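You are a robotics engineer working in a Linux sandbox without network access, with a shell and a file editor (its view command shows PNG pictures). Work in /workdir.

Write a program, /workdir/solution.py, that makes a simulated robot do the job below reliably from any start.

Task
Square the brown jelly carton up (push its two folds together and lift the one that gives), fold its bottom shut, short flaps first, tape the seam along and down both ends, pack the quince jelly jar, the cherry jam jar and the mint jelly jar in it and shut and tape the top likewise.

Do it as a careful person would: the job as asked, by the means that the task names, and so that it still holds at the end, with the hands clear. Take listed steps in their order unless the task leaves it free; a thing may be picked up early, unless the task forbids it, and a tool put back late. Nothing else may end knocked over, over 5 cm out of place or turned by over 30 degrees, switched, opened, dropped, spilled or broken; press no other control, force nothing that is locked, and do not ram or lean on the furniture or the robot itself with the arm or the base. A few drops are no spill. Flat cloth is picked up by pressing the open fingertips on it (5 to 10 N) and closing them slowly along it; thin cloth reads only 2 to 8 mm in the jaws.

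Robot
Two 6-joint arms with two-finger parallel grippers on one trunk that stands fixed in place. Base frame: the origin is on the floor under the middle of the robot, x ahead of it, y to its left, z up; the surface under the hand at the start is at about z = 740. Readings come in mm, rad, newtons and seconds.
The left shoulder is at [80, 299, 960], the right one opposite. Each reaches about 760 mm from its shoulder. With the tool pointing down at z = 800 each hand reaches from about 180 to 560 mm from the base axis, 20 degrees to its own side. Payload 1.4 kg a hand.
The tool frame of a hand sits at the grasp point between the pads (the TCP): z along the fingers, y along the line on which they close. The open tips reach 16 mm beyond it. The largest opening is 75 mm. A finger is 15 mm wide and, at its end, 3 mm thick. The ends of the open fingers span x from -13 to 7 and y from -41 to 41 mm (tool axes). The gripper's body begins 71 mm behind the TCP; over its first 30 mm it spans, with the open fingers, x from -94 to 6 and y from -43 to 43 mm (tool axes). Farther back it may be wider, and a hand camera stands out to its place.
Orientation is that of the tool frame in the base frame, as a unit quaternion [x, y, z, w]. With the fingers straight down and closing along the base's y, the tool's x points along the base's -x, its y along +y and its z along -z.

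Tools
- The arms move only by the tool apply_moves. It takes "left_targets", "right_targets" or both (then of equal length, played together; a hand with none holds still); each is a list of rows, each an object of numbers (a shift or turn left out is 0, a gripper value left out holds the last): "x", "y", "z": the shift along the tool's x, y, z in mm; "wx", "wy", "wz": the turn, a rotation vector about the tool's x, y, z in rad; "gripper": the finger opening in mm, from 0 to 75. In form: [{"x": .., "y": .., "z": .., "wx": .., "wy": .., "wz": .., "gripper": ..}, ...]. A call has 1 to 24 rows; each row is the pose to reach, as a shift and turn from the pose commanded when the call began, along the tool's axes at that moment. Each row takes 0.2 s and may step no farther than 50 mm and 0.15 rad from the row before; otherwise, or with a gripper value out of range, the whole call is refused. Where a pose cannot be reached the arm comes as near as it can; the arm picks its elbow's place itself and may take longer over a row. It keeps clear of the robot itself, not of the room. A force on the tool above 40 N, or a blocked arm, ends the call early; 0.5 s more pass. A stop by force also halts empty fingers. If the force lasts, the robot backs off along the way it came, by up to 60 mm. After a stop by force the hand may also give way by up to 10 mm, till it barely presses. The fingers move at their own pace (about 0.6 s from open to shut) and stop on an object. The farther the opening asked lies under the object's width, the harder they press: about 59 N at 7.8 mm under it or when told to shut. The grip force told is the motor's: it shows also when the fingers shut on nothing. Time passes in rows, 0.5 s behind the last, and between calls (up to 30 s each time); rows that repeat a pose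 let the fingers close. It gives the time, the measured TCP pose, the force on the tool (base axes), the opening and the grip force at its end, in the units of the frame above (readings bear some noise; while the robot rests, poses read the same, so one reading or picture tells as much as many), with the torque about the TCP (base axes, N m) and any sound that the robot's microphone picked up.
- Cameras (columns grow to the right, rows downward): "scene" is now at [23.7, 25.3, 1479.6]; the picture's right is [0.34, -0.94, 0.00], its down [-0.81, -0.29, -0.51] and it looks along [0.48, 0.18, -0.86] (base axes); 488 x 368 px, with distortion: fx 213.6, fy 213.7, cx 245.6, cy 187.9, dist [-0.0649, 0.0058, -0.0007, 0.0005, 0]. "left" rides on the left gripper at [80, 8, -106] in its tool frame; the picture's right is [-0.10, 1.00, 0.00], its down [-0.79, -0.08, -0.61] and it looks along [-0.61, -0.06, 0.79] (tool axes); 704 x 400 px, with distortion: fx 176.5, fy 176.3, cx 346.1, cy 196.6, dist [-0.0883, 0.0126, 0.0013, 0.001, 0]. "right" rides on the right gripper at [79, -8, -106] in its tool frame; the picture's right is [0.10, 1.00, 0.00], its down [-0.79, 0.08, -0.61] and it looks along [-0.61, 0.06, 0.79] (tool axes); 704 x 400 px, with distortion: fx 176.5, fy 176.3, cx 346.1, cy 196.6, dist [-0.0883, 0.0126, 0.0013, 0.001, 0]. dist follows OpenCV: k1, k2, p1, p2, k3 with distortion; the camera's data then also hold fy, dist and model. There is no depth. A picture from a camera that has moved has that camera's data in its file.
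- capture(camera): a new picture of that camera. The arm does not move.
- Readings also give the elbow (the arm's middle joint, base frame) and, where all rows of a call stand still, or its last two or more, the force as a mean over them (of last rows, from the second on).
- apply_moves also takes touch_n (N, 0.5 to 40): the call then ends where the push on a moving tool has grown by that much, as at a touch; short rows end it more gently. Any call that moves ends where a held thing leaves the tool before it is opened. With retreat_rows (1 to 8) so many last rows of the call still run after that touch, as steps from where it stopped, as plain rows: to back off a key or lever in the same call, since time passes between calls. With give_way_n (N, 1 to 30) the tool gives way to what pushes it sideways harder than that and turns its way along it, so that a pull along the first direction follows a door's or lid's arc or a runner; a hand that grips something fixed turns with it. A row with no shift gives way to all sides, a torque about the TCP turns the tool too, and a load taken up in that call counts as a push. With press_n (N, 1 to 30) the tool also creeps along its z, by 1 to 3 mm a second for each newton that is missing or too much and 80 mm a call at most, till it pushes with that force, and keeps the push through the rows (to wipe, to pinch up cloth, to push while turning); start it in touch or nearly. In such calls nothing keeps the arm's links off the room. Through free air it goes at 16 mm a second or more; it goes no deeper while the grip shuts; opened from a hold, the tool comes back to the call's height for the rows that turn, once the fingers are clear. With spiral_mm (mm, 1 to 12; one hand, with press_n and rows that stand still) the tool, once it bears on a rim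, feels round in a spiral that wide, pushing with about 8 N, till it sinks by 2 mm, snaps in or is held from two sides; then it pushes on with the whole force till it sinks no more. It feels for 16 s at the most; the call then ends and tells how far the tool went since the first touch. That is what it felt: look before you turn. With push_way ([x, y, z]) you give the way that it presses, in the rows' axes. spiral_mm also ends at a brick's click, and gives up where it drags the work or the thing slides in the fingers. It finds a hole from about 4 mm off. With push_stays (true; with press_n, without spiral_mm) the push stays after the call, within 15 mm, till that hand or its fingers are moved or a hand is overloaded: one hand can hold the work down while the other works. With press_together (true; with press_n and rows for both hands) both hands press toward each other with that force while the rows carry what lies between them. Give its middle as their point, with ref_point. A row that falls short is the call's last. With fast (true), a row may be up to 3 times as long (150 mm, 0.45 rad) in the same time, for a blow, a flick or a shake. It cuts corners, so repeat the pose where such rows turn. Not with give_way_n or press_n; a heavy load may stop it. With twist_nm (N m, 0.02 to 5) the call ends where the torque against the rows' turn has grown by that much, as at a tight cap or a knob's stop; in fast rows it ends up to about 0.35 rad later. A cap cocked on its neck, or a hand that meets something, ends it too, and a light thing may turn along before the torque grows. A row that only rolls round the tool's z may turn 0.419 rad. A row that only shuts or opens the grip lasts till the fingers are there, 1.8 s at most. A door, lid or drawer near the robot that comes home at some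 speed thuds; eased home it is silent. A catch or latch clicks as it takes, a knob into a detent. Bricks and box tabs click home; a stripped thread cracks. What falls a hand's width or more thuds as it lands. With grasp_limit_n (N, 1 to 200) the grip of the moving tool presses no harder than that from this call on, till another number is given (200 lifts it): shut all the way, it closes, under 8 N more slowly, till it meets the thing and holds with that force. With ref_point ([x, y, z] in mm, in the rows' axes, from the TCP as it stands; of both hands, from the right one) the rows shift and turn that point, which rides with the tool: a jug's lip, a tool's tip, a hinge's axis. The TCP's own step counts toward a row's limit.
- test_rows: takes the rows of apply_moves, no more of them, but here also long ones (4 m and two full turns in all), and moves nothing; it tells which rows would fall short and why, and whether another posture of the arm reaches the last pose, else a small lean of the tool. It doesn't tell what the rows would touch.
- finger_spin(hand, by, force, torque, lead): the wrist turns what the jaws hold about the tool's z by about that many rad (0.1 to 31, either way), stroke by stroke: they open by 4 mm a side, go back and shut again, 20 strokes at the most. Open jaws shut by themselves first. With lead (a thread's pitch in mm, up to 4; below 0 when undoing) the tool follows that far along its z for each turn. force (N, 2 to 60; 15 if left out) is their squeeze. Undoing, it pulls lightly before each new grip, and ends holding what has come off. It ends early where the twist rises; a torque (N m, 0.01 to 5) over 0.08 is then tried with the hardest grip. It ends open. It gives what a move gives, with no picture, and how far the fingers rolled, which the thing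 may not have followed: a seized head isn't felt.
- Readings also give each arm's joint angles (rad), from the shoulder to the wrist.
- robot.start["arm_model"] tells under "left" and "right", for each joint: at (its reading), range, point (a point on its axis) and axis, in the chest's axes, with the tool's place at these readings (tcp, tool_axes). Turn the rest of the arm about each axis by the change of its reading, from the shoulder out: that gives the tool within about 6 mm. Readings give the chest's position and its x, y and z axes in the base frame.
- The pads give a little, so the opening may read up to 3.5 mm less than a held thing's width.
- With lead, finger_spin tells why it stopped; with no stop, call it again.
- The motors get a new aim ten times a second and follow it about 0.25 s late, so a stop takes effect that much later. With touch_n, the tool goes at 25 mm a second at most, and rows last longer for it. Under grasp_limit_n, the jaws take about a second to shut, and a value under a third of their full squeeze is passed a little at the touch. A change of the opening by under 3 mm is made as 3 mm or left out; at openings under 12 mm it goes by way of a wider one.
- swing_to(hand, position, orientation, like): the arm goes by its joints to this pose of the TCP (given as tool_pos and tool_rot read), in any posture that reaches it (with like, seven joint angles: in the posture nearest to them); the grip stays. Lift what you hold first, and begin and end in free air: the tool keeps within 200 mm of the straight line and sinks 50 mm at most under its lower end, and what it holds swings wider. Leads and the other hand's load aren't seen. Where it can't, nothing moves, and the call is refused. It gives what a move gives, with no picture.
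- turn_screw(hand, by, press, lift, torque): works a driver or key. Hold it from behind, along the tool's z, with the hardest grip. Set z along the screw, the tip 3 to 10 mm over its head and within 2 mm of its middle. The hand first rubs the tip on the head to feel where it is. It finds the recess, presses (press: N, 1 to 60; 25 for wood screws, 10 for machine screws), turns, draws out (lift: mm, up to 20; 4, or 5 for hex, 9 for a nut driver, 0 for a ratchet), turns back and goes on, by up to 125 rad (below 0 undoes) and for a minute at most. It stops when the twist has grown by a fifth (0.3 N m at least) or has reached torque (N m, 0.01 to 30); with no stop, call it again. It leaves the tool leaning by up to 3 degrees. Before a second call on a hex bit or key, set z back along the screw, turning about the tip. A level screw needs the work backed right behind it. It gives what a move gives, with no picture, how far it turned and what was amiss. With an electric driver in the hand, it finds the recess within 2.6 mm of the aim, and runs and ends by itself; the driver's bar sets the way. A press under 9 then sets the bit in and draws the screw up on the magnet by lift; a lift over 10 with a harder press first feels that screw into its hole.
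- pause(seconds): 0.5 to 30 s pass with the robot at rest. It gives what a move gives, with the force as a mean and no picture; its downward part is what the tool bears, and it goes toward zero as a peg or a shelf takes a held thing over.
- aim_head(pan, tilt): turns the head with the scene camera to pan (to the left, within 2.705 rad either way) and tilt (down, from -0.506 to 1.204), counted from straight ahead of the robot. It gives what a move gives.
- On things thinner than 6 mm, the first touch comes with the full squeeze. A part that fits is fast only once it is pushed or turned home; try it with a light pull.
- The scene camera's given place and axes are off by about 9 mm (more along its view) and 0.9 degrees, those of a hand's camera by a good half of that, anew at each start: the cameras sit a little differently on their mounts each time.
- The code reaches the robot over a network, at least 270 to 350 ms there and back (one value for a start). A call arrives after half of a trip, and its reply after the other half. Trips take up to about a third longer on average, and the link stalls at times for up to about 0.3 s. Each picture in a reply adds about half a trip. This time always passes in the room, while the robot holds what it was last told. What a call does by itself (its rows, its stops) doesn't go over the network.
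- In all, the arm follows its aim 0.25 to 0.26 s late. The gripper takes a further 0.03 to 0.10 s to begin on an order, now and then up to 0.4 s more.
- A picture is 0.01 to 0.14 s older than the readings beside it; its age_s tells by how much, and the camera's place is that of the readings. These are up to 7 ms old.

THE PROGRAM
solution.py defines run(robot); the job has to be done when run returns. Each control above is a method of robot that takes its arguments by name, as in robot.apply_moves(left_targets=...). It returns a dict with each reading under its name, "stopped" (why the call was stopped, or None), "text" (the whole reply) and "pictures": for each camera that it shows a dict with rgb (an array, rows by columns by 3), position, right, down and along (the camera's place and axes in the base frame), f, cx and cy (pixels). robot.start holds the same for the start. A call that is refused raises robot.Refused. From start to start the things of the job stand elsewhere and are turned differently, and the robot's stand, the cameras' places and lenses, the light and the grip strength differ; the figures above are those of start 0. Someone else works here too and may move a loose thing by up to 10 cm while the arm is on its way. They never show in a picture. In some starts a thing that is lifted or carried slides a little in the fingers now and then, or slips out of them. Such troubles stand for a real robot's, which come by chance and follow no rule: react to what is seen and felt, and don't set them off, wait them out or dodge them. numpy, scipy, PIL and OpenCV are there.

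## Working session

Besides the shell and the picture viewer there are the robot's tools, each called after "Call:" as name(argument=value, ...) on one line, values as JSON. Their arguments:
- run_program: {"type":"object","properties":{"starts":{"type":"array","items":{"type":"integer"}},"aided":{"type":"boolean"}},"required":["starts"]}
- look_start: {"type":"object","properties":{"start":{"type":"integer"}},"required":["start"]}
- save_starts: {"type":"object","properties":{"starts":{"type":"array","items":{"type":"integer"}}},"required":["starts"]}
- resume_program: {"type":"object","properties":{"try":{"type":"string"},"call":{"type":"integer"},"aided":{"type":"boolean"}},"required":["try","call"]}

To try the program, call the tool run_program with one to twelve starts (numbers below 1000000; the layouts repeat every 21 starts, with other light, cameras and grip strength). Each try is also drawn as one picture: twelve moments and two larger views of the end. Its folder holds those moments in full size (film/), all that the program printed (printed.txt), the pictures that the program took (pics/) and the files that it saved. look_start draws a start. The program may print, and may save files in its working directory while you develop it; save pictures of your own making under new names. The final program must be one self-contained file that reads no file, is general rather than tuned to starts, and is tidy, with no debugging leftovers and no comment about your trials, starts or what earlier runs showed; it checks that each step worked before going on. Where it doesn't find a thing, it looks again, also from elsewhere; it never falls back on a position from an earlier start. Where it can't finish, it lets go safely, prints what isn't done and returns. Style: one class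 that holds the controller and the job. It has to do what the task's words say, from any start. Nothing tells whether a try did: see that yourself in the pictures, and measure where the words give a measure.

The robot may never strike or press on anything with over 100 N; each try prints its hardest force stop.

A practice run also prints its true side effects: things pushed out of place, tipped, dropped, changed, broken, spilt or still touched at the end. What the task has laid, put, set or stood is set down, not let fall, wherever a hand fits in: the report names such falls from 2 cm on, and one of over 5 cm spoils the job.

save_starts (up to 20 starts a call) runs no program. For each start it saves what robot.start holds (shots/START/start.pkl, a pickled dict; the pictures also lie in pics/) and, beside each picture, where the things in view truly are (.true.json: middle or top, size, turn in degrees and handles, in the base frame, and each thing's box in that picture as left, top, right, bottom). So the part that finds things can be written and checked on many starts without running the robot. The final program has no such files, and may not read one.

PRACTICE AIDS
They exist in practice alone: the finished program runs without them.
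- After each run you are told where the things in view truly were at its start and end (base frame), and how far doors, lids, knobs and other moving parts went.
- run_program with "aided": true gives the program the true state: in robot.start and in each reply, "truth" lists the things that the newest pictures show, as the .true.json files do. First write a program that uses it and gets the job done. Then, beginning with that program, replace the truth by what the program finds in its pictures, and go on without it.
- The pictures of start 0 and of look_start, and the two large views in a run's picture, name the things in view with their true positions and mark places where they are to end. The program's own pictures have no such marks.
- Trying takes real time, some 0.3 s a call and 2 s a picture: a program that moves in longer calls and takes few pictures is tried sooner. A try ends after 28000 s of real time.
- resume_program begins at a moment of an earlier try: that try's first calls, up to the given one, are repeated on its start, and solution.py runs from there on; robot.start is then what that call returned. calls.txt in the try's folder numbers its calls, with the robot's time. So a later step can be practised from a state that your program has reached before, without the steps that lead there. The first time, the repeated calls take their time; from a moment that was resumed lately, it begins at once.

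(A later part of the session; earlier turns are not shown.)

```bash
cd /workdir && cat src/e_steps.py
```

```text
    # ------------------------------------------------------------ jars

    def grasp(self, hand, at, slope, height, skip=None):
        """The best way to grip a jar standing there with the fingers leaning so, and the room that it leaves."""
        outward, turns = bearing(at - FOOT[hand]), np.arange(-100, 101, 20)
        ways = [Way(level(at, height), leaning(heading(outward + by), slope), 75) for by in turns]
        rooms = self.room(hand, [[way, backed(way, 35), *run_up(way)] for way in ways], skip)
        k = np.argmax(np.minimum(rooms, 22) - np.abs(turns) / 10)
        return ways[k], rooms[k]

    def packing_grasp(self, name, at):
        """The hand, the way and the room for gripping a jar by its lid, as the carton is narrow."""
        options = [(hand, *self.grasp(hand, at, -SLOTS[name][2], JAR_TOP - 4, name)) for hand in HANDS]
        return max(options, key=lambda option: option[2])

    def take_jar(self, hand, name, way):
        """Picks a jar up, after looking at it again from just short of the grip if the hand doesn't hide it."""
        at, upright = self.jars[name], way.R[2, 2] < -0.95
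        self.travel(hand, run_up(way)[0])
        if upright:
            self.follow(hand, run_up(way)[1], step=15)
        for view in map(self.look, (hand, 'scene') if way.R[2, 2] < -0.8 else ('scene',)):
            near = [jar for jar in find_jars(view, at, 130) if ball_distance(self.things(name), jar.at) > 0]
            shifts = [jar.at - at for jar in near if norm(jar.at - at) < 25]
            if shifts and view.name == hand:
                at = at + (shifts[0] if way.R[2, 2] < -0.9 else (shifts[0] @ way.R[:, 1]) * way.R[:, 1])
            if shifts:
                break
        else:
            if upright or in_sight(view, at) or not self.tries and any(jar.score > 0.8 for jar in near):
                raise RuntimeError('the jar is not where it was')
        self.pick(hand, way._replace(p=level(at, way.p[2])), 35, 52, jar_balls(at), JAR_WEIGHT, at - 38 * UP)

    def put_jar(self, hand, name, way):
        del self.jars[name]
        try:
            self.put(hand, way)
        finally:
            self.jars[name] = level(way.p, JAR_TOP)
        self.park()

    def free_spots(self, name, costs):
        """The cells of the map where a jar has room, the cheapest first."""
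        taken = ball_distance(self.things(name), GRID + 30 * UP) < 62
        taken |= (panel_distance(self.panels(), GRID + 30 * UP) < 60) | (self.free < 50)
        costs = np.where(taken, np.inf, costs + 150 * self.hidden + 0.1 * norm(GRID - self.jars[name]))[::2, ::2]
        return GRID[::2, ::2].reshape(-1, 3)[np.argsort(costs, None)[:np.isfinite(costs).sum()]]

    def shift_jar(self, name, costs):
        """Carries a jar to the cheapest free cell of the map that a hand can take it to."""
        grips = [(hand, slope, TABLE + 45 + slope / 5) for slope in (0, 20, 35, 48, 58) for hand in HANDS]
        grips = [(grip, way) for grip in grips
                 for way, room in [self.grasp(grip[0], self.jars[name], *grip[1:], name)] if room > 8]
        for spot, ((hand, slope, height), way) in product(self.free_spots(name, costs), grips):
            if abs(norm((spot - FOOT[hand])[:2]) - 330 - 4.5 * slope) < 150 and SIDE[hand] * spot[1] > -200:
                end, room = self.grasp(hand, spot, slope, height, name)
                if room > 12 and self.packing_grasp(name, spot)[2] > 20:
                    self.take_jar(hand, name, way)
                    return self.put_jar(hand, name, end)
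        raise RuntimeError('there is nowhere to put a jar')

    def right_jar(self, name, jar):
        """Stands a fallen jar up; if no hand can, first lays it down elsewhere with its lid toward the robot."""
        self.jars[name], across, plans = level(jar.at, JAR_TOP), cross(UP, jar.axis), []
        self.park()
        grips = [Way(jar.at + 12 * jar.axis, frame(lean(-jar.axis, slope), way_round * across), 75)
                 for slope in range(-48, 57, 8) for way_round in (1, -1)]
        spots = self.free_spots(name, AWKWARD + 0.3 * norm(GRID - jar.at))[:200:25]
        for hand in HANDS:
            reached = [grip for grip in grips if self.room(hand, [[grip, *run_up(grip)]], name) > 0]
            for grip, spot, yaw, rise in product(reached, spots, range(0, 360, 30), (0, 90)):
                R = turn(UP, yaw - bearing(jar.axis)) @ turn(across, -rise)
                end = Way(level(spot, TABLE + 26 + rise / 10) + R @ (grip.p - jar.at), R @ grip.R, 75)
                cost = norm(spot - jar.at) / 20 + (0 if rise else 100 + abs(wrap(yaw - bearing(FOOT[hand] - spot))))
                plans.append((hand, cost, [grip, end, *run_up(grip), *run_up(end)]))
        hand, (grip, end, *_) = self.best(plans, name)
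        self.travel(hand, run_up(grip)[0])
        self.pick(hand, grip, 35, 52, np.c_[jar.at + vec([-14], [14]) * jar.axis, [34, 34]], JAR_WEIGHT, jar.at)
        self.put_jar(hand, name, end)

    def in_the_way(self, points):
        """How deep points lie in the space that hands and carton sweep."""
        x, y, _ = np.moveaxis(points - self.site, -1, 0)
        return np.maximum(np.minimum(155 - np.abs(x - 420), 470 - np.abs(y - 10)),
                          np.minimum(220 - np.abs(x - 420), 190 - np.abs(y)))

    def clear_jars(self):
        """Takes the jars out of the way of the work, the lying carton's way to its place included."""
        states = [self.carton]
        if self.stance == 'lying' and self.carton[WALL_ANGLE] < SQUARE:
            while self.carton[WALL_ANGLE] < AJAR and self.next_slide(states[-1]).any():
                states += list(states[-1] + np.linspace(0.25, 1, 4)[:, None] * self.next_slide(states[-1]))
            states.append(sheared(states[-1], 150))

        def depth(points):
            swept = np.min([panel_distance(carton_panels(self.stance, state), points + 30 * UP) for state in states], 0)
            kept = ball_distance(self.gun_room, points + 45 * UP)
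            return np.max([self.in_the_way(points), 55 - swept, 58 - kept], 0)

        for _ in range(3 * len(SLOTS)):
            names = [name for name, at in self.jars.items() if depth(level(at, TABLE)) > 0]
            if not names:
                return
            costs = np.interp(depth(GRID), [-45, -12, -8, 500], [0, 70, 1e4, 1.05e4]) + AWKWARD
            self.shift_jar(min(names, key=lambda name: self.on_map(REACH, self.jars[name])), costs)
        raise RuntimeError('the jars stay in the way')

    def pack(self, name):
        """Stands a jar in the carton; one that is far off is first brought nearer."""
        along, across, slope = SLOTS[name]
        self.park()
        self.locate()
        if self.tries and self.count_as_packed(name, map(self.look, ('scene', *HANDS))):
            return
        self.drag(345, 0, 180, 40)
        self.find_jars()
        for _ in range(3):
            hand, way, room = self.packing_grasp(name, self.jars[name])
            if room > 10:
                break
            self.shift_jar(name, AWKWARD + 1e3 * (panel_distance(self.panels(), GRID) < 130))
        else:
            raise RuntimeError('a jar is out of reach')
        middle, d, i = self.carton_frame()

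        def inside(place, z, slope, grip=None):
            return Way(level(middle + place * d + across * i, z), leaning(-d, -slope), grip)

        self.take_jar(hand, name, way)
        origin = self.jars.pop(name)
        try:
            self.travel(hand, inside(10, 1003, -18))
            self.confirm()
            first = min(along, 62) if not 0 < along < 60 else 15
            self.follow(hand, inside(15, 940, -5), inside(first, 900, slope), step=25)
            self.settle(hand)
            self.follow(hand, inside(first, 828, slope), inside(along, 828, slope), step=18)
            self.release(hand, inside(along, 814 if along > 0 else 811, slope, 61))
            self.follow(hand, inside(along, 880, slope), inside(10, 960, -12), inside(10, 1000, -18), step=30)
            if not self.count_as_packed(name, [self.look(hand)]) and not self.count_as_packed(name, self.views([middle])):
                raise RuntimeError('a jar does not stand in the carton')
        except RuntimeError:
            self.jars[name] = origin
            raise

    def place_in_carton(self, point):
        """A point's place along and across the upright carton, or None if it lies outside."""
        middle, d, i = self.carton_frame()
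        place = vec(d, i) @ (point - middle)
        return place if self.stance == 'upright' and (np.abs(place) < (HALF_LENGTH, HALF_WIDTH)).all() else None

    def count_as_packed(self, name, views):
        """Whether a view shows a jar in the carton besides those already packed."""
        for view in views:
            for jar in find_jars(view, self.carton, 130):
                place = self.place_in_carton(jar.at)
                if place is not None and all(norm(place - other) > 32 for other in self.packed.values()):
                    self.packed[name] = place
                    self.jars.pop(name, None)
                    return True
        return False

    # ------------------------------------------------------------ squaring up

    def next_slide(self, state):
        """The next change that takes the flat carton toward its place: first shifts, then turns."""
        miss = np.r_[self.site[:2] + (420, -22) - sheared(state, FLAT)[:2], wrap(-90 - state[2]), np.zeros(9)]
        if norm(miss[:2]) < 18 and abs(miss[2]) < 5:
            return 0 * miss
        miss[2] = np.clip(miss[2], -70, 70) if norm(miss[:2]) < 70 else 0
        return miss

    def slide(self):
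        """Slides the flat carton to its place under the fingertips: one hand shifts it, both hands turn it."""
        for _ in range(7):
            self.take_stock()
            change = self.next_slide(self.carton)
            if not change.any():
                return
            states = sheared(self.carton, FLAT) + np.linspace(0, 1, 7)[:, None] * change
            above = 45 + 150 * sin(self.carton[WALL_ANGLE])
            if change[2]:
                offset = vec(135 * sin(states[3, 2]), 105 * cos(states[3, 2]), 0)
                paths = {hand: [fingertip(level(state, TABLE + 9) + SIDE[hand] * turn(UP, state[2]) @ offset,
                                          leaning(EX, 11), 0, -7 * UP) for state in states] for hand in HANDS}
            else:
                plans = []
                for hand, place, toward, slope in product(HANDS, (-100, 0, 100), range(0, 360, 30), (0, 15, 30)):
                    ways = [fingertip(level(state, TABLE + 9) + place * heading(state[2]),
                                      leaning(heading(toward), slope), 75, -12 * UP) for state in states]
                    plans.append((hand, abs(place) / 20 + slope / 5, [backed(ways[0], above), *ways, backed(ways[-1], above)]))
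                hand, ways = self.best(plans)
                paths = {hand: ways[1:-1]}
            first = {hand: ways[0] for hand, ways in paths.items()}
            self.approach(raised(first, above))
            self.move(raised(first, 12), step=15)
            self.move(raised(first, 0), first, step=4)
            self.expect('lying', self.carton + change)
            self.move(*[{hand: dragging(*ways[k:k + 2]) for hand, ways in paths.items()} for k in range(6)], step=12)
            last = {hand: ways[-1] for hand, ways in paths.items()}
            self.move(last, raised(last, 0), raised(last, above))
        raise RuntimeError('the flat carton does not slide to its place')

    def best(self, plans, skip='carton'):
        """Of plans, each a hand, a cost and ways, the cheapest that leaves enough room."""
        rated = []
        for hand in {plan[0] for plan in plans}:
            own = [plan for plan in plans if plan[0] == hand]
            rooms = self.room(hand, [ways for _, _, ways in own], skip)
            rated += [(min(room, 40) - cost, hand, ways) for room, (_, cost, ways) in zip(rooms, own) if room > 0]
        if not rated:
            raise RuntimeError('no hand reaches there')
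        return max(rated, key=lambda plan: plan[0])[1:]

    def approach(self, ways):
        """Brings the hands to their first ways, and looks whether the carton is still there."""
        for hand, way in ways.items():
            self.travel(hand, way)
        self.confirm()

    def lower_folds(self):
        """The edges of the wall that the carton lies on, the direction from left to right, and the side for the cameras."""
        u = heading(self.carton[2])
        middle = carton_middle('lying', sheared(self.carton, 0)) - 75 * u
        return middle - 110 * u, middle + 110 * u, u, cross(u, UP)

    def pop_open(self):
        """Pushes the two folds together, lifts the one that gives, and holds the walls square."""
        (left, right, u, camera), start = self.lower_folds(), self.carton[WALL_ANGLE]
        stop, right, rise = level(left - 8 * u, TABLE + TIP_CORNER), right - 6 * u, 0

        def folds(angle, push=0, radius=151, out=2.5, gap=0):
            tip = hinged(right, -u, angle - 90, radius + gap, out - 3.5)[0] + rise * UP
            return {'left': fingertip(stop, edgewise(u, 50, camera), 0, push * u - 3 * UP),
                    'right': fingertip(tip, edgewise(-u, 50, camera), 0, -push * u)}

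        # The right fingertip has to meet its fold within 2 mm in height, so it first feels for the table.
        touch = folds(start, gap=30)
        touch['right'] = touch['right']._replace(p=level(touch['right'].p, touch['left'].p[2]), force=-3 * UP)
        self.approach(raised(touch, 45))
        self.move(raised(touch, 10), raised(touch, 0), touch, touch, step=7)
        rise = self.felt('right')[2] - stop[2] + (self.tries + 1) % 3 - 1
        height = folds(start)['right'].p[2]
        self.move(folds(start, gap=30))
        for gap in (22, 15, *range(9, -25, -3)):
            self.move(folds(start, gap=gap))
            lag = self.felt('right', NONE) - level(self.goal['right'].p, height)
            if lag @ u > 5:
                break
            rise -= 0.6 * lag[2]
        stop, right = self.felt('left'), right + (gap + lag @ u) * u
        self.move(*[folds(start, push) for push in range(2, 6)], step=4)
        self.move(*[folds(*row) for row in POP if start < 8 or row[0] > start + 5 and row[1] < 10], step=15)
        share, _, state = self.fit(self.look('scene'), 'lying', sheared(self.carton, 90))
        if share < 0.55 or state[WALL_ANGLE] < 70:
            self.move(*[folds(angle, 0, 145, 8) for angle in (65, 40, 20)], folds(10, gap=25), step=15)
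            raise RuntimeError('the carton stays flat')
        self.guesses.append(('lying', sheared(state, 30)))
        self.expect('lying', state)

    def square_up(self):
        """Opens the carton and bends its walls well past square, a fold between the jaws, as they spring back."""
        def fork(angle, down=0, over=0, out=0):
            _, along, outward = hinged(right, -u, angle - 90, 0)
< truncated lines 266-400 >
... inward, angle, 55, out)
                slope = np.interp(angle, [0, 90, 98, 150], [60, 45, 35, 20])
                ways[hand] = fingertip(tip, leaning(inward, slope), 20, -force * outward)
            return ways

        start, crease = self.carton[[9, 11]], CREASE[self.stance]
        self.approach(push(start[0], 0, start[1], 0, 45))
        self.move(push(start[0], 0, start[1], 0, 15), *[push(*row) for row in FOLD + crease if row[0] >= start.min()])
        self.wait(5 + 3 * self.tries)
        self.move(*[push(*row) for row in crease[::-1]], *[push(a, 0, a, 0) for a in (80, 60, 45)], push(45, 0, 45, 0, 40))
        self.estimate[CARTON[[9, 11]]] = 90 if self.stance == 'stilted' else 62, 90
        self.park()
        self.locate()
        if (self.read_flaps((1, 3), 0, 110) < (76 if self.stance == 'stilted' else 45, 76)).any():
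            raise RuntimeError('a short flap springs back')

    def long_flap(self, hand):
        """A hand's work on the long flap on its side: its push is corrected by how far the fingertip lags."""
        middle, d, i = self.carton_frame()
        inward = SIDE[hand] * i
        hinge = middle + LONG_HINGE * UP - HALF_WIDTH * inward + (50 if self.packed else 35) * d
        return SimpleNamespace(hand=hand, hinge=hinge, inward=inward, toward=heading(-65 * SIDE[hand]), push=0, pull=0,
                               start=max(self.carton[9 + SIDE[hand]] - 8, 0))

    def on_flap(self, flap, angle, out=0, force=None):
        flap.tip, flap.along, flap.outward = hinged(flap.hinge, flap.inward, angle, 55, out)
        if force is None:
            force = NONE if out else flap.pull * flap.along - (7.7 * min(angle / 21, 1) + flap.push) * flap.outward
        return fingertip(flap.tip, leaning(flap.toward, np.interp(angle, [0, 90], [70, 52])), 0, force)

    def fold_long(self, flaps, beside=lambda angle: {}):
        """Folds long flaps level; beside gives the way of a hand that meanwhile holds something down."""
        self.move({flap.hand: self.on_flap(flap, flap.start, 8) for flap in flaps})
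        for angle in (0, 8, 16, 26, 38, 50, 62, 74, 85):
            ways = {flap.hand: self.on_flap(flap, max(angle, flap.start), 4 * (angle < flap.start)) for flap in flaps}
            self.move(ways | beside(angle))
            for flap in flaps:
                lag = flap.tip - self.felt(flap.hand)
                flap.push = np.clip(flap.push - 0.18 * lag @ flap.outward, -3, 5)
                flap.pull = np.clip(flap.pull + 0.18 * lag @ flap.along, -1.2, 1.2)
        self.move({flap.hand: self.on_flap(flap, 90, force=-9 * UP) for flap in flaps})

    def fold_in_turn(self, left, right):
        """Folds the long flaps one by one, as the near short flap has to be held down on the jars."""
        middle, d, i = self.carton_frame()

        def near(angle, force=0, out=0, sideways=0):
            tip, _, outward = hinged(middle + SHORT_HINGE * UP + HALF_LENGTH * d - 30 * i, -d, angle, 34, out)
            return fingertip(tip, leaning(-d, np.interp(angle, [55, 90], [35, 15])), 0, sideways * i - force * outward)

        def brace(angle):
            return 4 * min(1, angle / 16) * cos(angle)

        def holding(angle):
            slope, force = (np.interp(angle, [50, 74], ends) for ends in ((33, 52), (20, 9)))
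            return fingertip(tip, leaning(right.toward, slope), 0, -force * UP - brace(angle) * (angle < 55) * i)

        self.approach({'left': near(55, 0, 70), 'right': self.on_flap(right, 0, 50)})
        self.follow('left', near(55, 0, 10), near(62, 2), near(75, 6), near(90, 10), near(98, 20), step=12)
        self.fold_long([right], lambda angle: {'left': near(98, 20, 0, brace(angle))})
        tip, outside = self.felt('right'), self.on_flap(left, 0, 50)
        self.follow('left', near(98), near(90, 0, 115), backed(outside, 70), outside)
        self.follow('right', fingertip(tip, leaning(right.toward, 44), 0, -11 * UP), holding(0))
        self.fold_long([left], lambda angle: {'right': holding(angle)})

    def fold_long_flaps(self):
        """Folds both long flaps. The left hand then spreads its fingers over the two, and the right one is free."""
        left, right = map(self.long_flap, HANDS)
        if self.packed and right.start < 15:
            self.fold_in_turn(left, right)
        else:
            self.approach({flap.hand: self.on_flap(flap, flap.start, 40) for flap in (left, right)})
            self.fold_long([left, right])
        tip = self.felt('left')

        def spread(opening, roll, force, shared=0, slope=50):
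            R = turn(left.toward, roll) @ leaning(left.toward, slope)
            way = fingertip(tip - opening / 2 * R[:, 1], R, opening, -force * UP)
            return way._replace(point=TIP + opening / 2 * (1 - shared) * EY)

        self.follow('left', *[spread(opening, -15, 9) for opening in (0, 12, 24, 36, 48, 56, 56)], spread(56, -6, 9),
                    spread(56, 0, 9), spread(56, 0, 12, 0.7))
        at = self.felt('right')
        self.follow('right', *[fingertip(at - out * right.inward + up * UP, leaning(right.toward, 52))
                               for out, up in ((0, 0), (20, 25), (130, 100))])
        self.follow('left', spread(56, 0, 13, 1, 40), spread(56, 0, 18, 1, 28))
        self.estimate[CARTON[UPPER_FLAPS]] = 90
        if self.read_flaps((0, 2), 30, 100).min() < 62:
            raise RuntimeError('a long flap springs back')
        self.estimate[CARTON[UPPER_FLAPS]] = 90

    # ------------------------------------------------------------ taping

    def choose_gun_stand(self):
        """Finds a pose for the gun, out of the way of the work, from which it can be taken with the grip for taping."""
        spots = GRID[::2, ::2][((self.free > 55) & (norm((GRID - FOOT['right'])[..., :2]) < 600))[::2, ::2]]
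        poses = [(level(spot, GUN_HEIGHT), lying_axes(yaw)) for spot in spots for yaw in range(-60, 121, 15)]
        balls = np.array([gun_balls(*pose)[:, :3] for pose in poses])
        costs = np.maximum(self.in_the_way(balls).max(1), 0) + np.maximum(35 - self.on_map(self.table, balls), 0).mean(1)
        costs += 20 * self.on_map(self.hidden, balls).mean(1) + [0.1 * norm(at - self.gun[0]) for at, _ in poses]
        cheap = np.argsort(costs)[:1500]
        grips = [on_gun(*poses[k], TAPING_GRIP) for k in cheap]
        rooms = self.room('right', [[grip, *run_up(grip)] for grip in grips], 'all')
        cheap = cheap[np.argsort(costs[cheap] - np.minimum(rooms, 25) + 1e3 * (rooms < 5))][:np.sum(rooms >= 5)]
        for k in cheap[:100]:
            carries = gun_carries(self.gun, poses[k])
            if self.room('right', [ways for _, _, ways in carries], 'all').max() > 10:
                grip = on_gun(*poses[k], TAPING_GRIP)
                joints = [self.solve('right', way.p, way.R)[0] for way in (grip, *run_up(grip), *self.best(carries, 'all')[1])]
                hands = [np.column_stack(self.balls('right', q, grip.grip)) for q in joints]
                self.gun_stand, self.gun_room = poses[k], np.concatenate([gun_balls(*poses[k]), *hands])
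                return
        raise RuntimeError('there is no place for the tape gun')

    def take_gun(self, grip):
        """Looks at the gun again from above the grip, and picks it up."""
        self.travel('right', run_up(on_gun(*self.gun, grip))[0])
        handle = self.gun[0] + self.gun[1] @ HANDLE
        for camera in ('right', 'scene'):
            guns = [gun for gun in find_gun(self.look(camera), handle, 90) if gun.axes[2, 2] * self.gun[1][2, 2] > 0]
            if guns and norm(guns[0].at - self.gun[0]) < 25:
                break
        else:
            raise RuntimeError('the tape gun is not where it was')
        self.gun = guns[0].at, guns[0].axes
        way = on_gun(*self.gun, grip)
        axes = turn(UP, wrap(bearing(grip.R[:, 1]) - 90, 180)) @ self.gun[1]    # skew jaws turn the gun as they close
        at = way.p - axes @ grip.p
        self.pick('right', way, 200, 22, gun_balls(at, axes), GUN_WEIGHT, at + axes @ GUN_BALANCE)

    def carry_gun(self, at, axes):
        for _ in range(3):
            self.find_gun()
            if norm(at - self.gun[0]) < 25 and angle_between(axes, self.gun[1]) < 0.2:
                return
            start, end = self.best(gun_carries(self.gun, (at, axes)), 'gun')[1][:2]
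            self.take_gun(start._replace(p=(start.p - self.gun[0]) @ self.gun[1], R=self.gun[1].T @ start.R))
            self.put_gun(end, (at, axes))
        raise RuntimeError('the tape gun does not stay where it is laid')

    def return_gun(self):
        """Lays the gun where it was; turned a little, if the hand doesn't reach that far otherwise."""
        if self.gun_home:
            poses = [(self.gun_home[0], turn(UP, by) @ self.gun_home[1]) for by in (0, -10, 10, -19, 19)]
            rooms = [self.room('right', [ways for _, _, ways in gun_carries(self.gun, pose)], 'all').max() for pose in poses]
            self.carry_gun(*poses[np.argmax(np.minimum(rooms, 15))])

    def put_gun(self, way, pose):
        self.gun = None
        try:
            self.put('right', way)
        finally:
            self.gun = pose
        self.park('right')

    def seal(self, x):
        """Shuts the long flaps and tapes them."""
        self.take_stock()
        self.carry_gun(*self.gun_stand)
        if self.tries:
            self.read_flaps((0, 2), 0, 90)
        self.drag(x, 10, 150, 14 if self.carton[8] < 20 else 30)
        try:
            self.fold_long_flaps()
            self.tape()
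        except RuntimeError:
            self.estimate[CARTON[[8, 10]]] = np.minimum(self.carton[[8, 10]], 45)
            raise
        self.check_tape()

    def tape(self):
        """Takes the gun and tapes up the far end, along the seam and down the near end."""
        middle, d, i = self.carton_frame()
        top, drift = middle + 52 * UP, np.zeros(3)
        lever = (ROLLER - TAPING_GRIP.p) @ TAPING_GRIP.R

        def roll(along, up, tilt, ahead=0, down=0):
            axes = rolling_axes(d, tilt)
            way = on_gun(top + along * d + up * UP + drift - axes @ ROLLER, axes, TAPING_GRIP)
            return way._replace(grip=None, force=ahead * d - down * UP, point=lever)

        def run(rows, steer=False):
            for group in [[row] for row in rows] if steer else [rows]:
                self.follow('right', *[roll(*row) for row in group], step=5, swing=0.06)
                if steer:
                    lag = top + group[0][0] * d + group[0][1] * UP - self.felt('right', lever)
                    drift[:] += 0.6 * np.clip(lag - (lag @ d) * d * bool(group[0][3]), -10, 10)

        def beside(up, force=NONE):
            return fingertip(top + (2.5 + up) * UP - 52 * i + 20 * d, leaning(heading(-105), 45), 0, force)

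        self.take_gun(TAPING_GRIP)
        origin, self.gun = self.gun, None
        try:
            self.travel('right', roll(-180, -45, -4))
            top += (3 - 1.4 * self.gun_shift()[2]) * i
            self.follow('right', roll(-158, -LEG, -8), step=12)
            run(TO_WALL, True)
            run(FIRST_END)
            held = self.goal['left']
            self.follow('left', backed(held, 0), backed(held, 25), beside(25), beside(2), beside(0, -18 * UP), step=12)
            run(SEAM)
            run(OVER_EDGE, True)
            self.follow('left', beside(0, 3 * d - 19 * UP))
            self.snapped = False
            run(LAST_END)
            for tilt in (34, 28, 22):
                if tilt > 30 or not self.snapped:
                    run([(125, -LEG, tilt, -5, 0)])
            run([(150, -LEG, 30), (170, 12 - LEG, 30)])
            self.follow('left', beside(0), beside(30))
            self.park('left')
        except RuntimeError:
            self.gun = origin
            raise
        self.put_gun(on_gun(*origin, TAPING_GRIP), origin)

    def gun_shift(self):
        """How the gun sits in the fingers; the roller is off by more than the hub, being farther from them."""
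        view = self.look('right')
        p, R = true_chain('right', self.errors('right'), view.q, view.loads)[:2]
        axes = R @ TAPING_GRIP.R.T
        shift = hub_shift(view, p - axes @ TAPING_GRIP.p, axes)
        if norm(shift) > 9:
            raise RuntimeError('the tape gun has slid in the fingers')
        return shift

    def check_tape(self):
        """Looks whether the tape lies along the seam and down both ends."""
        self.locate()
        middle, d, i = self.carton_frame()
        top = middle + 53 * UP
        shares = [taped(self.look('scene'), top, d, i, (-100, 100))]
        for hand in HANDS:
            edge = top + 113 * SIDE[hand] * d
            for way in self.viewpoints(hand, edge - 25 * UP, 1, -SIDE[hand] * d, 55):
                self.travel(hand, way)
                shares.append(taped(self.look(hand), edge, -UP, i, (10, 32)))
            self.park()
        if np.any(np.array(shares) < 0.7):
            raise RuntimeError('the tape does not hold')

    # ------------------------------------------------------------ the whole job

    def steps(self):
        return [('find the carton', self.find_flat_carton), ('calibrate', self.calibrate),
                ('find the jars and the tape gun', self.survey), ('find a place for the tape gun', self.choose_gun_stand),
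                ('make room', self.slide), ('lay the tape gun ready', lambda: self.carry_gun(*self.gun_stand)),
                ('calibrate there', self.calibrate),
                ('square the carton up', self.square_up), ('turn it bottom up', self.stand_up),
                ("fold the bottom's short flaps", self.fold_short_flaps), ('shut and tape the bottom', self.seal, 437),
                ('turn the carton upright', self.turn_upright),
                *[(f'pack the {name} jar', self.pack, name) for name in SLOTS],
                ("fold the top's short flaps", self.fold_short_flaps), ('shut and tape the top', self.seal, 450),
                ('put the tape gun back', self.return_gun),
                ('take the hands clear', self.park)]

    def attempt(self, step, *arguments):
        """Tries a step a few times, and tells what went wrong last if it never works."""
        for self.tries in range(TRIES):
            trouble = failure(step, *arguments)
            if not trouble or all(failure(self.withdraw) for _ in range(TRIES)):
                break
        return trouble

    def work(self):
        """Does the steps in their order; after one that fails for good, only those that tidy up."""
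        undone, steps = [], self.steps()
        for words, *step in steps:
            if undone and (words, *step) not in steps[-2:]:
                undone.append(words)
            elif trouble := self.attempt(*step):
                undone.append(f'{words} ({trouble})')
        if undone:
            print('Not done:', '; '.join(undone))


def run(robot):
    CartonPacker(robot).work()
```

```bash
cd /workdir && sed -n 262,402p src/e_steps.py
```

```text
    def square_up(self):
        """Opens the carton and bends its walls well past square, a fold between the jaws, as they spring back."""
        def fork(angle, down=0, over=0, out=0):
            _, along, outward = hinged(right, -u, angle - 90, 0)
            tip = right + 150 * along + (3 / sin(angle / 2) - 12 / np.tan(np.radians(angle / 2)) + out) * unit(along + u)
            return fingertip(tip, edgewise(-u, min(62, 90 - angle / 2), camera), 24, -down * along - over * outward)

        def stop(back, up, slope=58):
            return fingertip(left - back * u + up * UP, edgewise(u, slope, camera))

        self.take_stock()
        if self.carton[WALL_ANGLE] > SQUARE:
            return
        popped = self.carton[WALL_ANGLE] < AJAR
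        if popped:
            self.slide()
            self.pop_open()
        (left, right, u, camera), start = self.lower_folds(), self.carton[WALL_ANGLE]
        if popped:
            self.move(*[{'left': stop(2, 0), 'right': fork(start, 3, 3, out)} for out in (12, 6, 0, 0)])
        else:
            self.approach({'left': stop(25, 35), 'right': fork(start, out=55)})
            self.move({'left': stop(14, 0), 'right': fork(start, out=20)}, {'left': stop(4, 0), 'right': fork(start)}, step=10)
        self.follow('right', *[fork(a, np.interp(a, [35, 70], [1, 4]), np.interp(a, [35, 80], [1, 3]))
                               for a in np.arange(106, start, -8)[::-1]])
        self.follow('left', stop(105, 25), stop(200, 70, 35))
        self.follow('right', *[fork(a, np.interp(a, [114, 140], [3.5, 2.5]), np.interp(a, [114, 140], [3.5, 6]))
                               for a in np.linspace(114, 142, 6)], step=15)
        self.wait(4 + 4 * self.tries)
        self.follow('right', *[fork(a, 2, (a - 90) / 20) for a in (130, 120, 110, 100, 90)], fork(88), fork(86, out=50))
        self.guesses += [('lying', sheared(self.carton, angle)) for angle in (60, 75)]
        self.expect('lying', sheared(self.carton, 86))
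        self.park()
        self.locate()
        if self.carton[WALL_ANGLE] < SQUARE:
            raise RuntimeError('the carton springs back')

    # ------------------------------------------------------------ turning and moving the carton

    def tip_over(self, inward, reach, grip, roll, start, top, end):
        """Takes the carton between the open hands and turns its top away from the robot by a quarter."""
        def hold(at, share=0, gap=0, force=8, line=-EY):
            angle = roll + 90 * share
            tilt = min(18, np.degrees(np.arcsin(min(1, 0.225 / abs(cos(angle))))))
            return clamp(at, line, reach + gap, angle, tilt + gap / 3, grip, force)

        self.approach(hold(start + 15 * UP, 0, 28, 0, inward))
        self.move(*[hold(start, 0, gap, force, inward) for gap, force in ((22, 0), (0, 0), (0, 8))], step=10)
        above = vec(start[0], end[1], top)
        self.move(hold(start + 10 * UP, line=inward), hold(above),
                  *[hold(above + share * (level(end, top) - above), share) for share in np.linspace(0, 1, 16)[1:]],
                  hold(end + 15 * UP, 1), step=15)
        self.move(hold(end - 2 * UP, 1), step=4)
        self.move(hold(end, 1, 0, 0), hold(end, 1, 8, 0), hold(end, 0.85, 26, 0), step=10)

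    def stand_up(self):
        """Stands the square carton on its top flaps, bottom up."""
        self.take_stock()
        if self.stance == 'lying':
            middle, d, _ = self.carton_frame()
            end = self.site + vec(390, 0, 866)
            self.tip_over(d, 114, 60, -55, middle, 905, end)
            self.expect('stilted', np.r_[end[:2], 90, 90, np.zeros(8)])
            self.park()
            self.locate()
        if self.stance != 'stilted':
            raise RuntimeError('the carton has not turned')

    def drag(self, x, y, yaw, tolerance=14):
        """Pinches a long flap's edge and draws the standing carton to a place."""
        def pinch(state, side, place, slope, way_round):
            inward, angle = -side * heading(state[2] + 90), state[9 - side]
            hinge = carton_middle(self.stance, state) + LONG_HINGE * UP - HALF_WIDTH * inward + place * heading(state[2])
            return Way(hinged(hinge, inward, angle, FLAP - 23, -3.5)[0],
                       turn(cross(UP, inward), angle) @ leaning(way_round * heading(state[2]), slope), 45)

        for _ in range(4):
            self.park()
            self.locate()
            change = np.r_[self.site[:2] + (x, y) - self.carton[:2], yaw - self.carton[2], np.zeros(9)]
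            if norm(change[:2]) < tolerance and abs(change[2]) < tolerance / 2.8:
                return
            plans = []
            for hand, *grip in product(HANDS, (1, -1), (-60, 0, 60), (-15, 0, 15, 30), (1, -1)):
                ways = [pinch(state, *grip) for state in self.carton + np.linspace(0, 1, 7)[:, None] * change]
                plans.append((hand, abs(grip[1]) / 20, [backed(ways[0], 0, 62), *ways, backed(ways[-1], 0, 62)]))
            hand, ways = self.best(plans)
            self.approach({hand: ways[0]})
            self.follow(hand, ways[1])
            self.follow(hand, *[ways[1]._replace(grip=0)] * 2, grasp_limit_n=30)
            self.expect(self.stance, self.carton + change)
            self.follow(hand, *[backed(way, 3)._replace(grip=0) for way in ways[1:-1]], ways[-2]._replace(grip=0),
                        step=18, swing=0.08)
            self.follow(hand, ways[-2], ways[-2], ways[-1], grasp_limit_n=200)
        raise RuntimeError('the carton does not follow to its place')

    def turn_upright(self):
        """Turns the carton in two quarter turns onto its taped bottom."""
        self.take_stock()
        if self.stance == 'stilted':
            if abs(self.carton[2] - 180) > 6:
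                middle = carton_middle(self.stance, self.carton)
                self.approach(clamp(middle + 20 * UP, -EY, 150, 0, 27, 75))
                self.move(*[clamp(middle, -EY, reach, 0, 27, 75, force)
                            for reach, force in ((132, 0), (82, 0), (82, 3), (82, 3), (82, 0), (110, 0))], step=10)
                self.expect('stilted', np.r_[self.carton[:2], 180, self.carton[3:]])
                self.locate()
            middle, _, i = self.carton_frame()
            end = self.site + vec(420, 0, 853)
            self.tip_over(i, 80, 40, -50, middle, 925, end)
            self.expect('on end', np.r_[end[:2], -90, 90, np.zeros(4), np.full(4, 90)])
            self.locate()
        if self.stance == 'on end':
            middle, d, i = self.carton_frame()
            end = self.site + vec(345, 0, 806)
            self.tip_over(d, 80, 40, -42, middle - 14 * i, 885, end)
            self.expect('upright', np.r_[end[:2], 180, 90, np.full(4, 90), np.zeros(4)])
            self.park()
            self.locate()
        if self.stance != 'upright':
            raise RuntimeError('the carton has not turned')

    # ------------------------------------------------------------ flaps

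    def read_flaps(self, flaps, least, most):
        view = self.look('scene')
        for flap in flaps:
            self.estimate[CARTON[8 + flap]] = flap_angle(view, self.stance, self.carton, flap, least, most)
        return self.carton[8:][list(flaps)]

    def fold_short_flaps(self):
        self.drag(395, 0, 90)
        middle, d, _ = self.carton_frame()

        def push(left, left_force, right, right_force, out=0):
            ways = {}
            for hand, angle, force in (('left', left, left_force), ('right', right, right_force)):
                inward = -SIDE[hand] * d
                tip, _, outward = hinged(middle + SHORT_HINGE * UP - HALF_LENGTH * inward, inward, angle, 55, out)
                slope = np.interp(angle, [0, 90, 98, 150], [60, 45, 35, 20])
                ways[hand] = fingertip(tip, leaning(inward, slope), 20, -force * outward)
```

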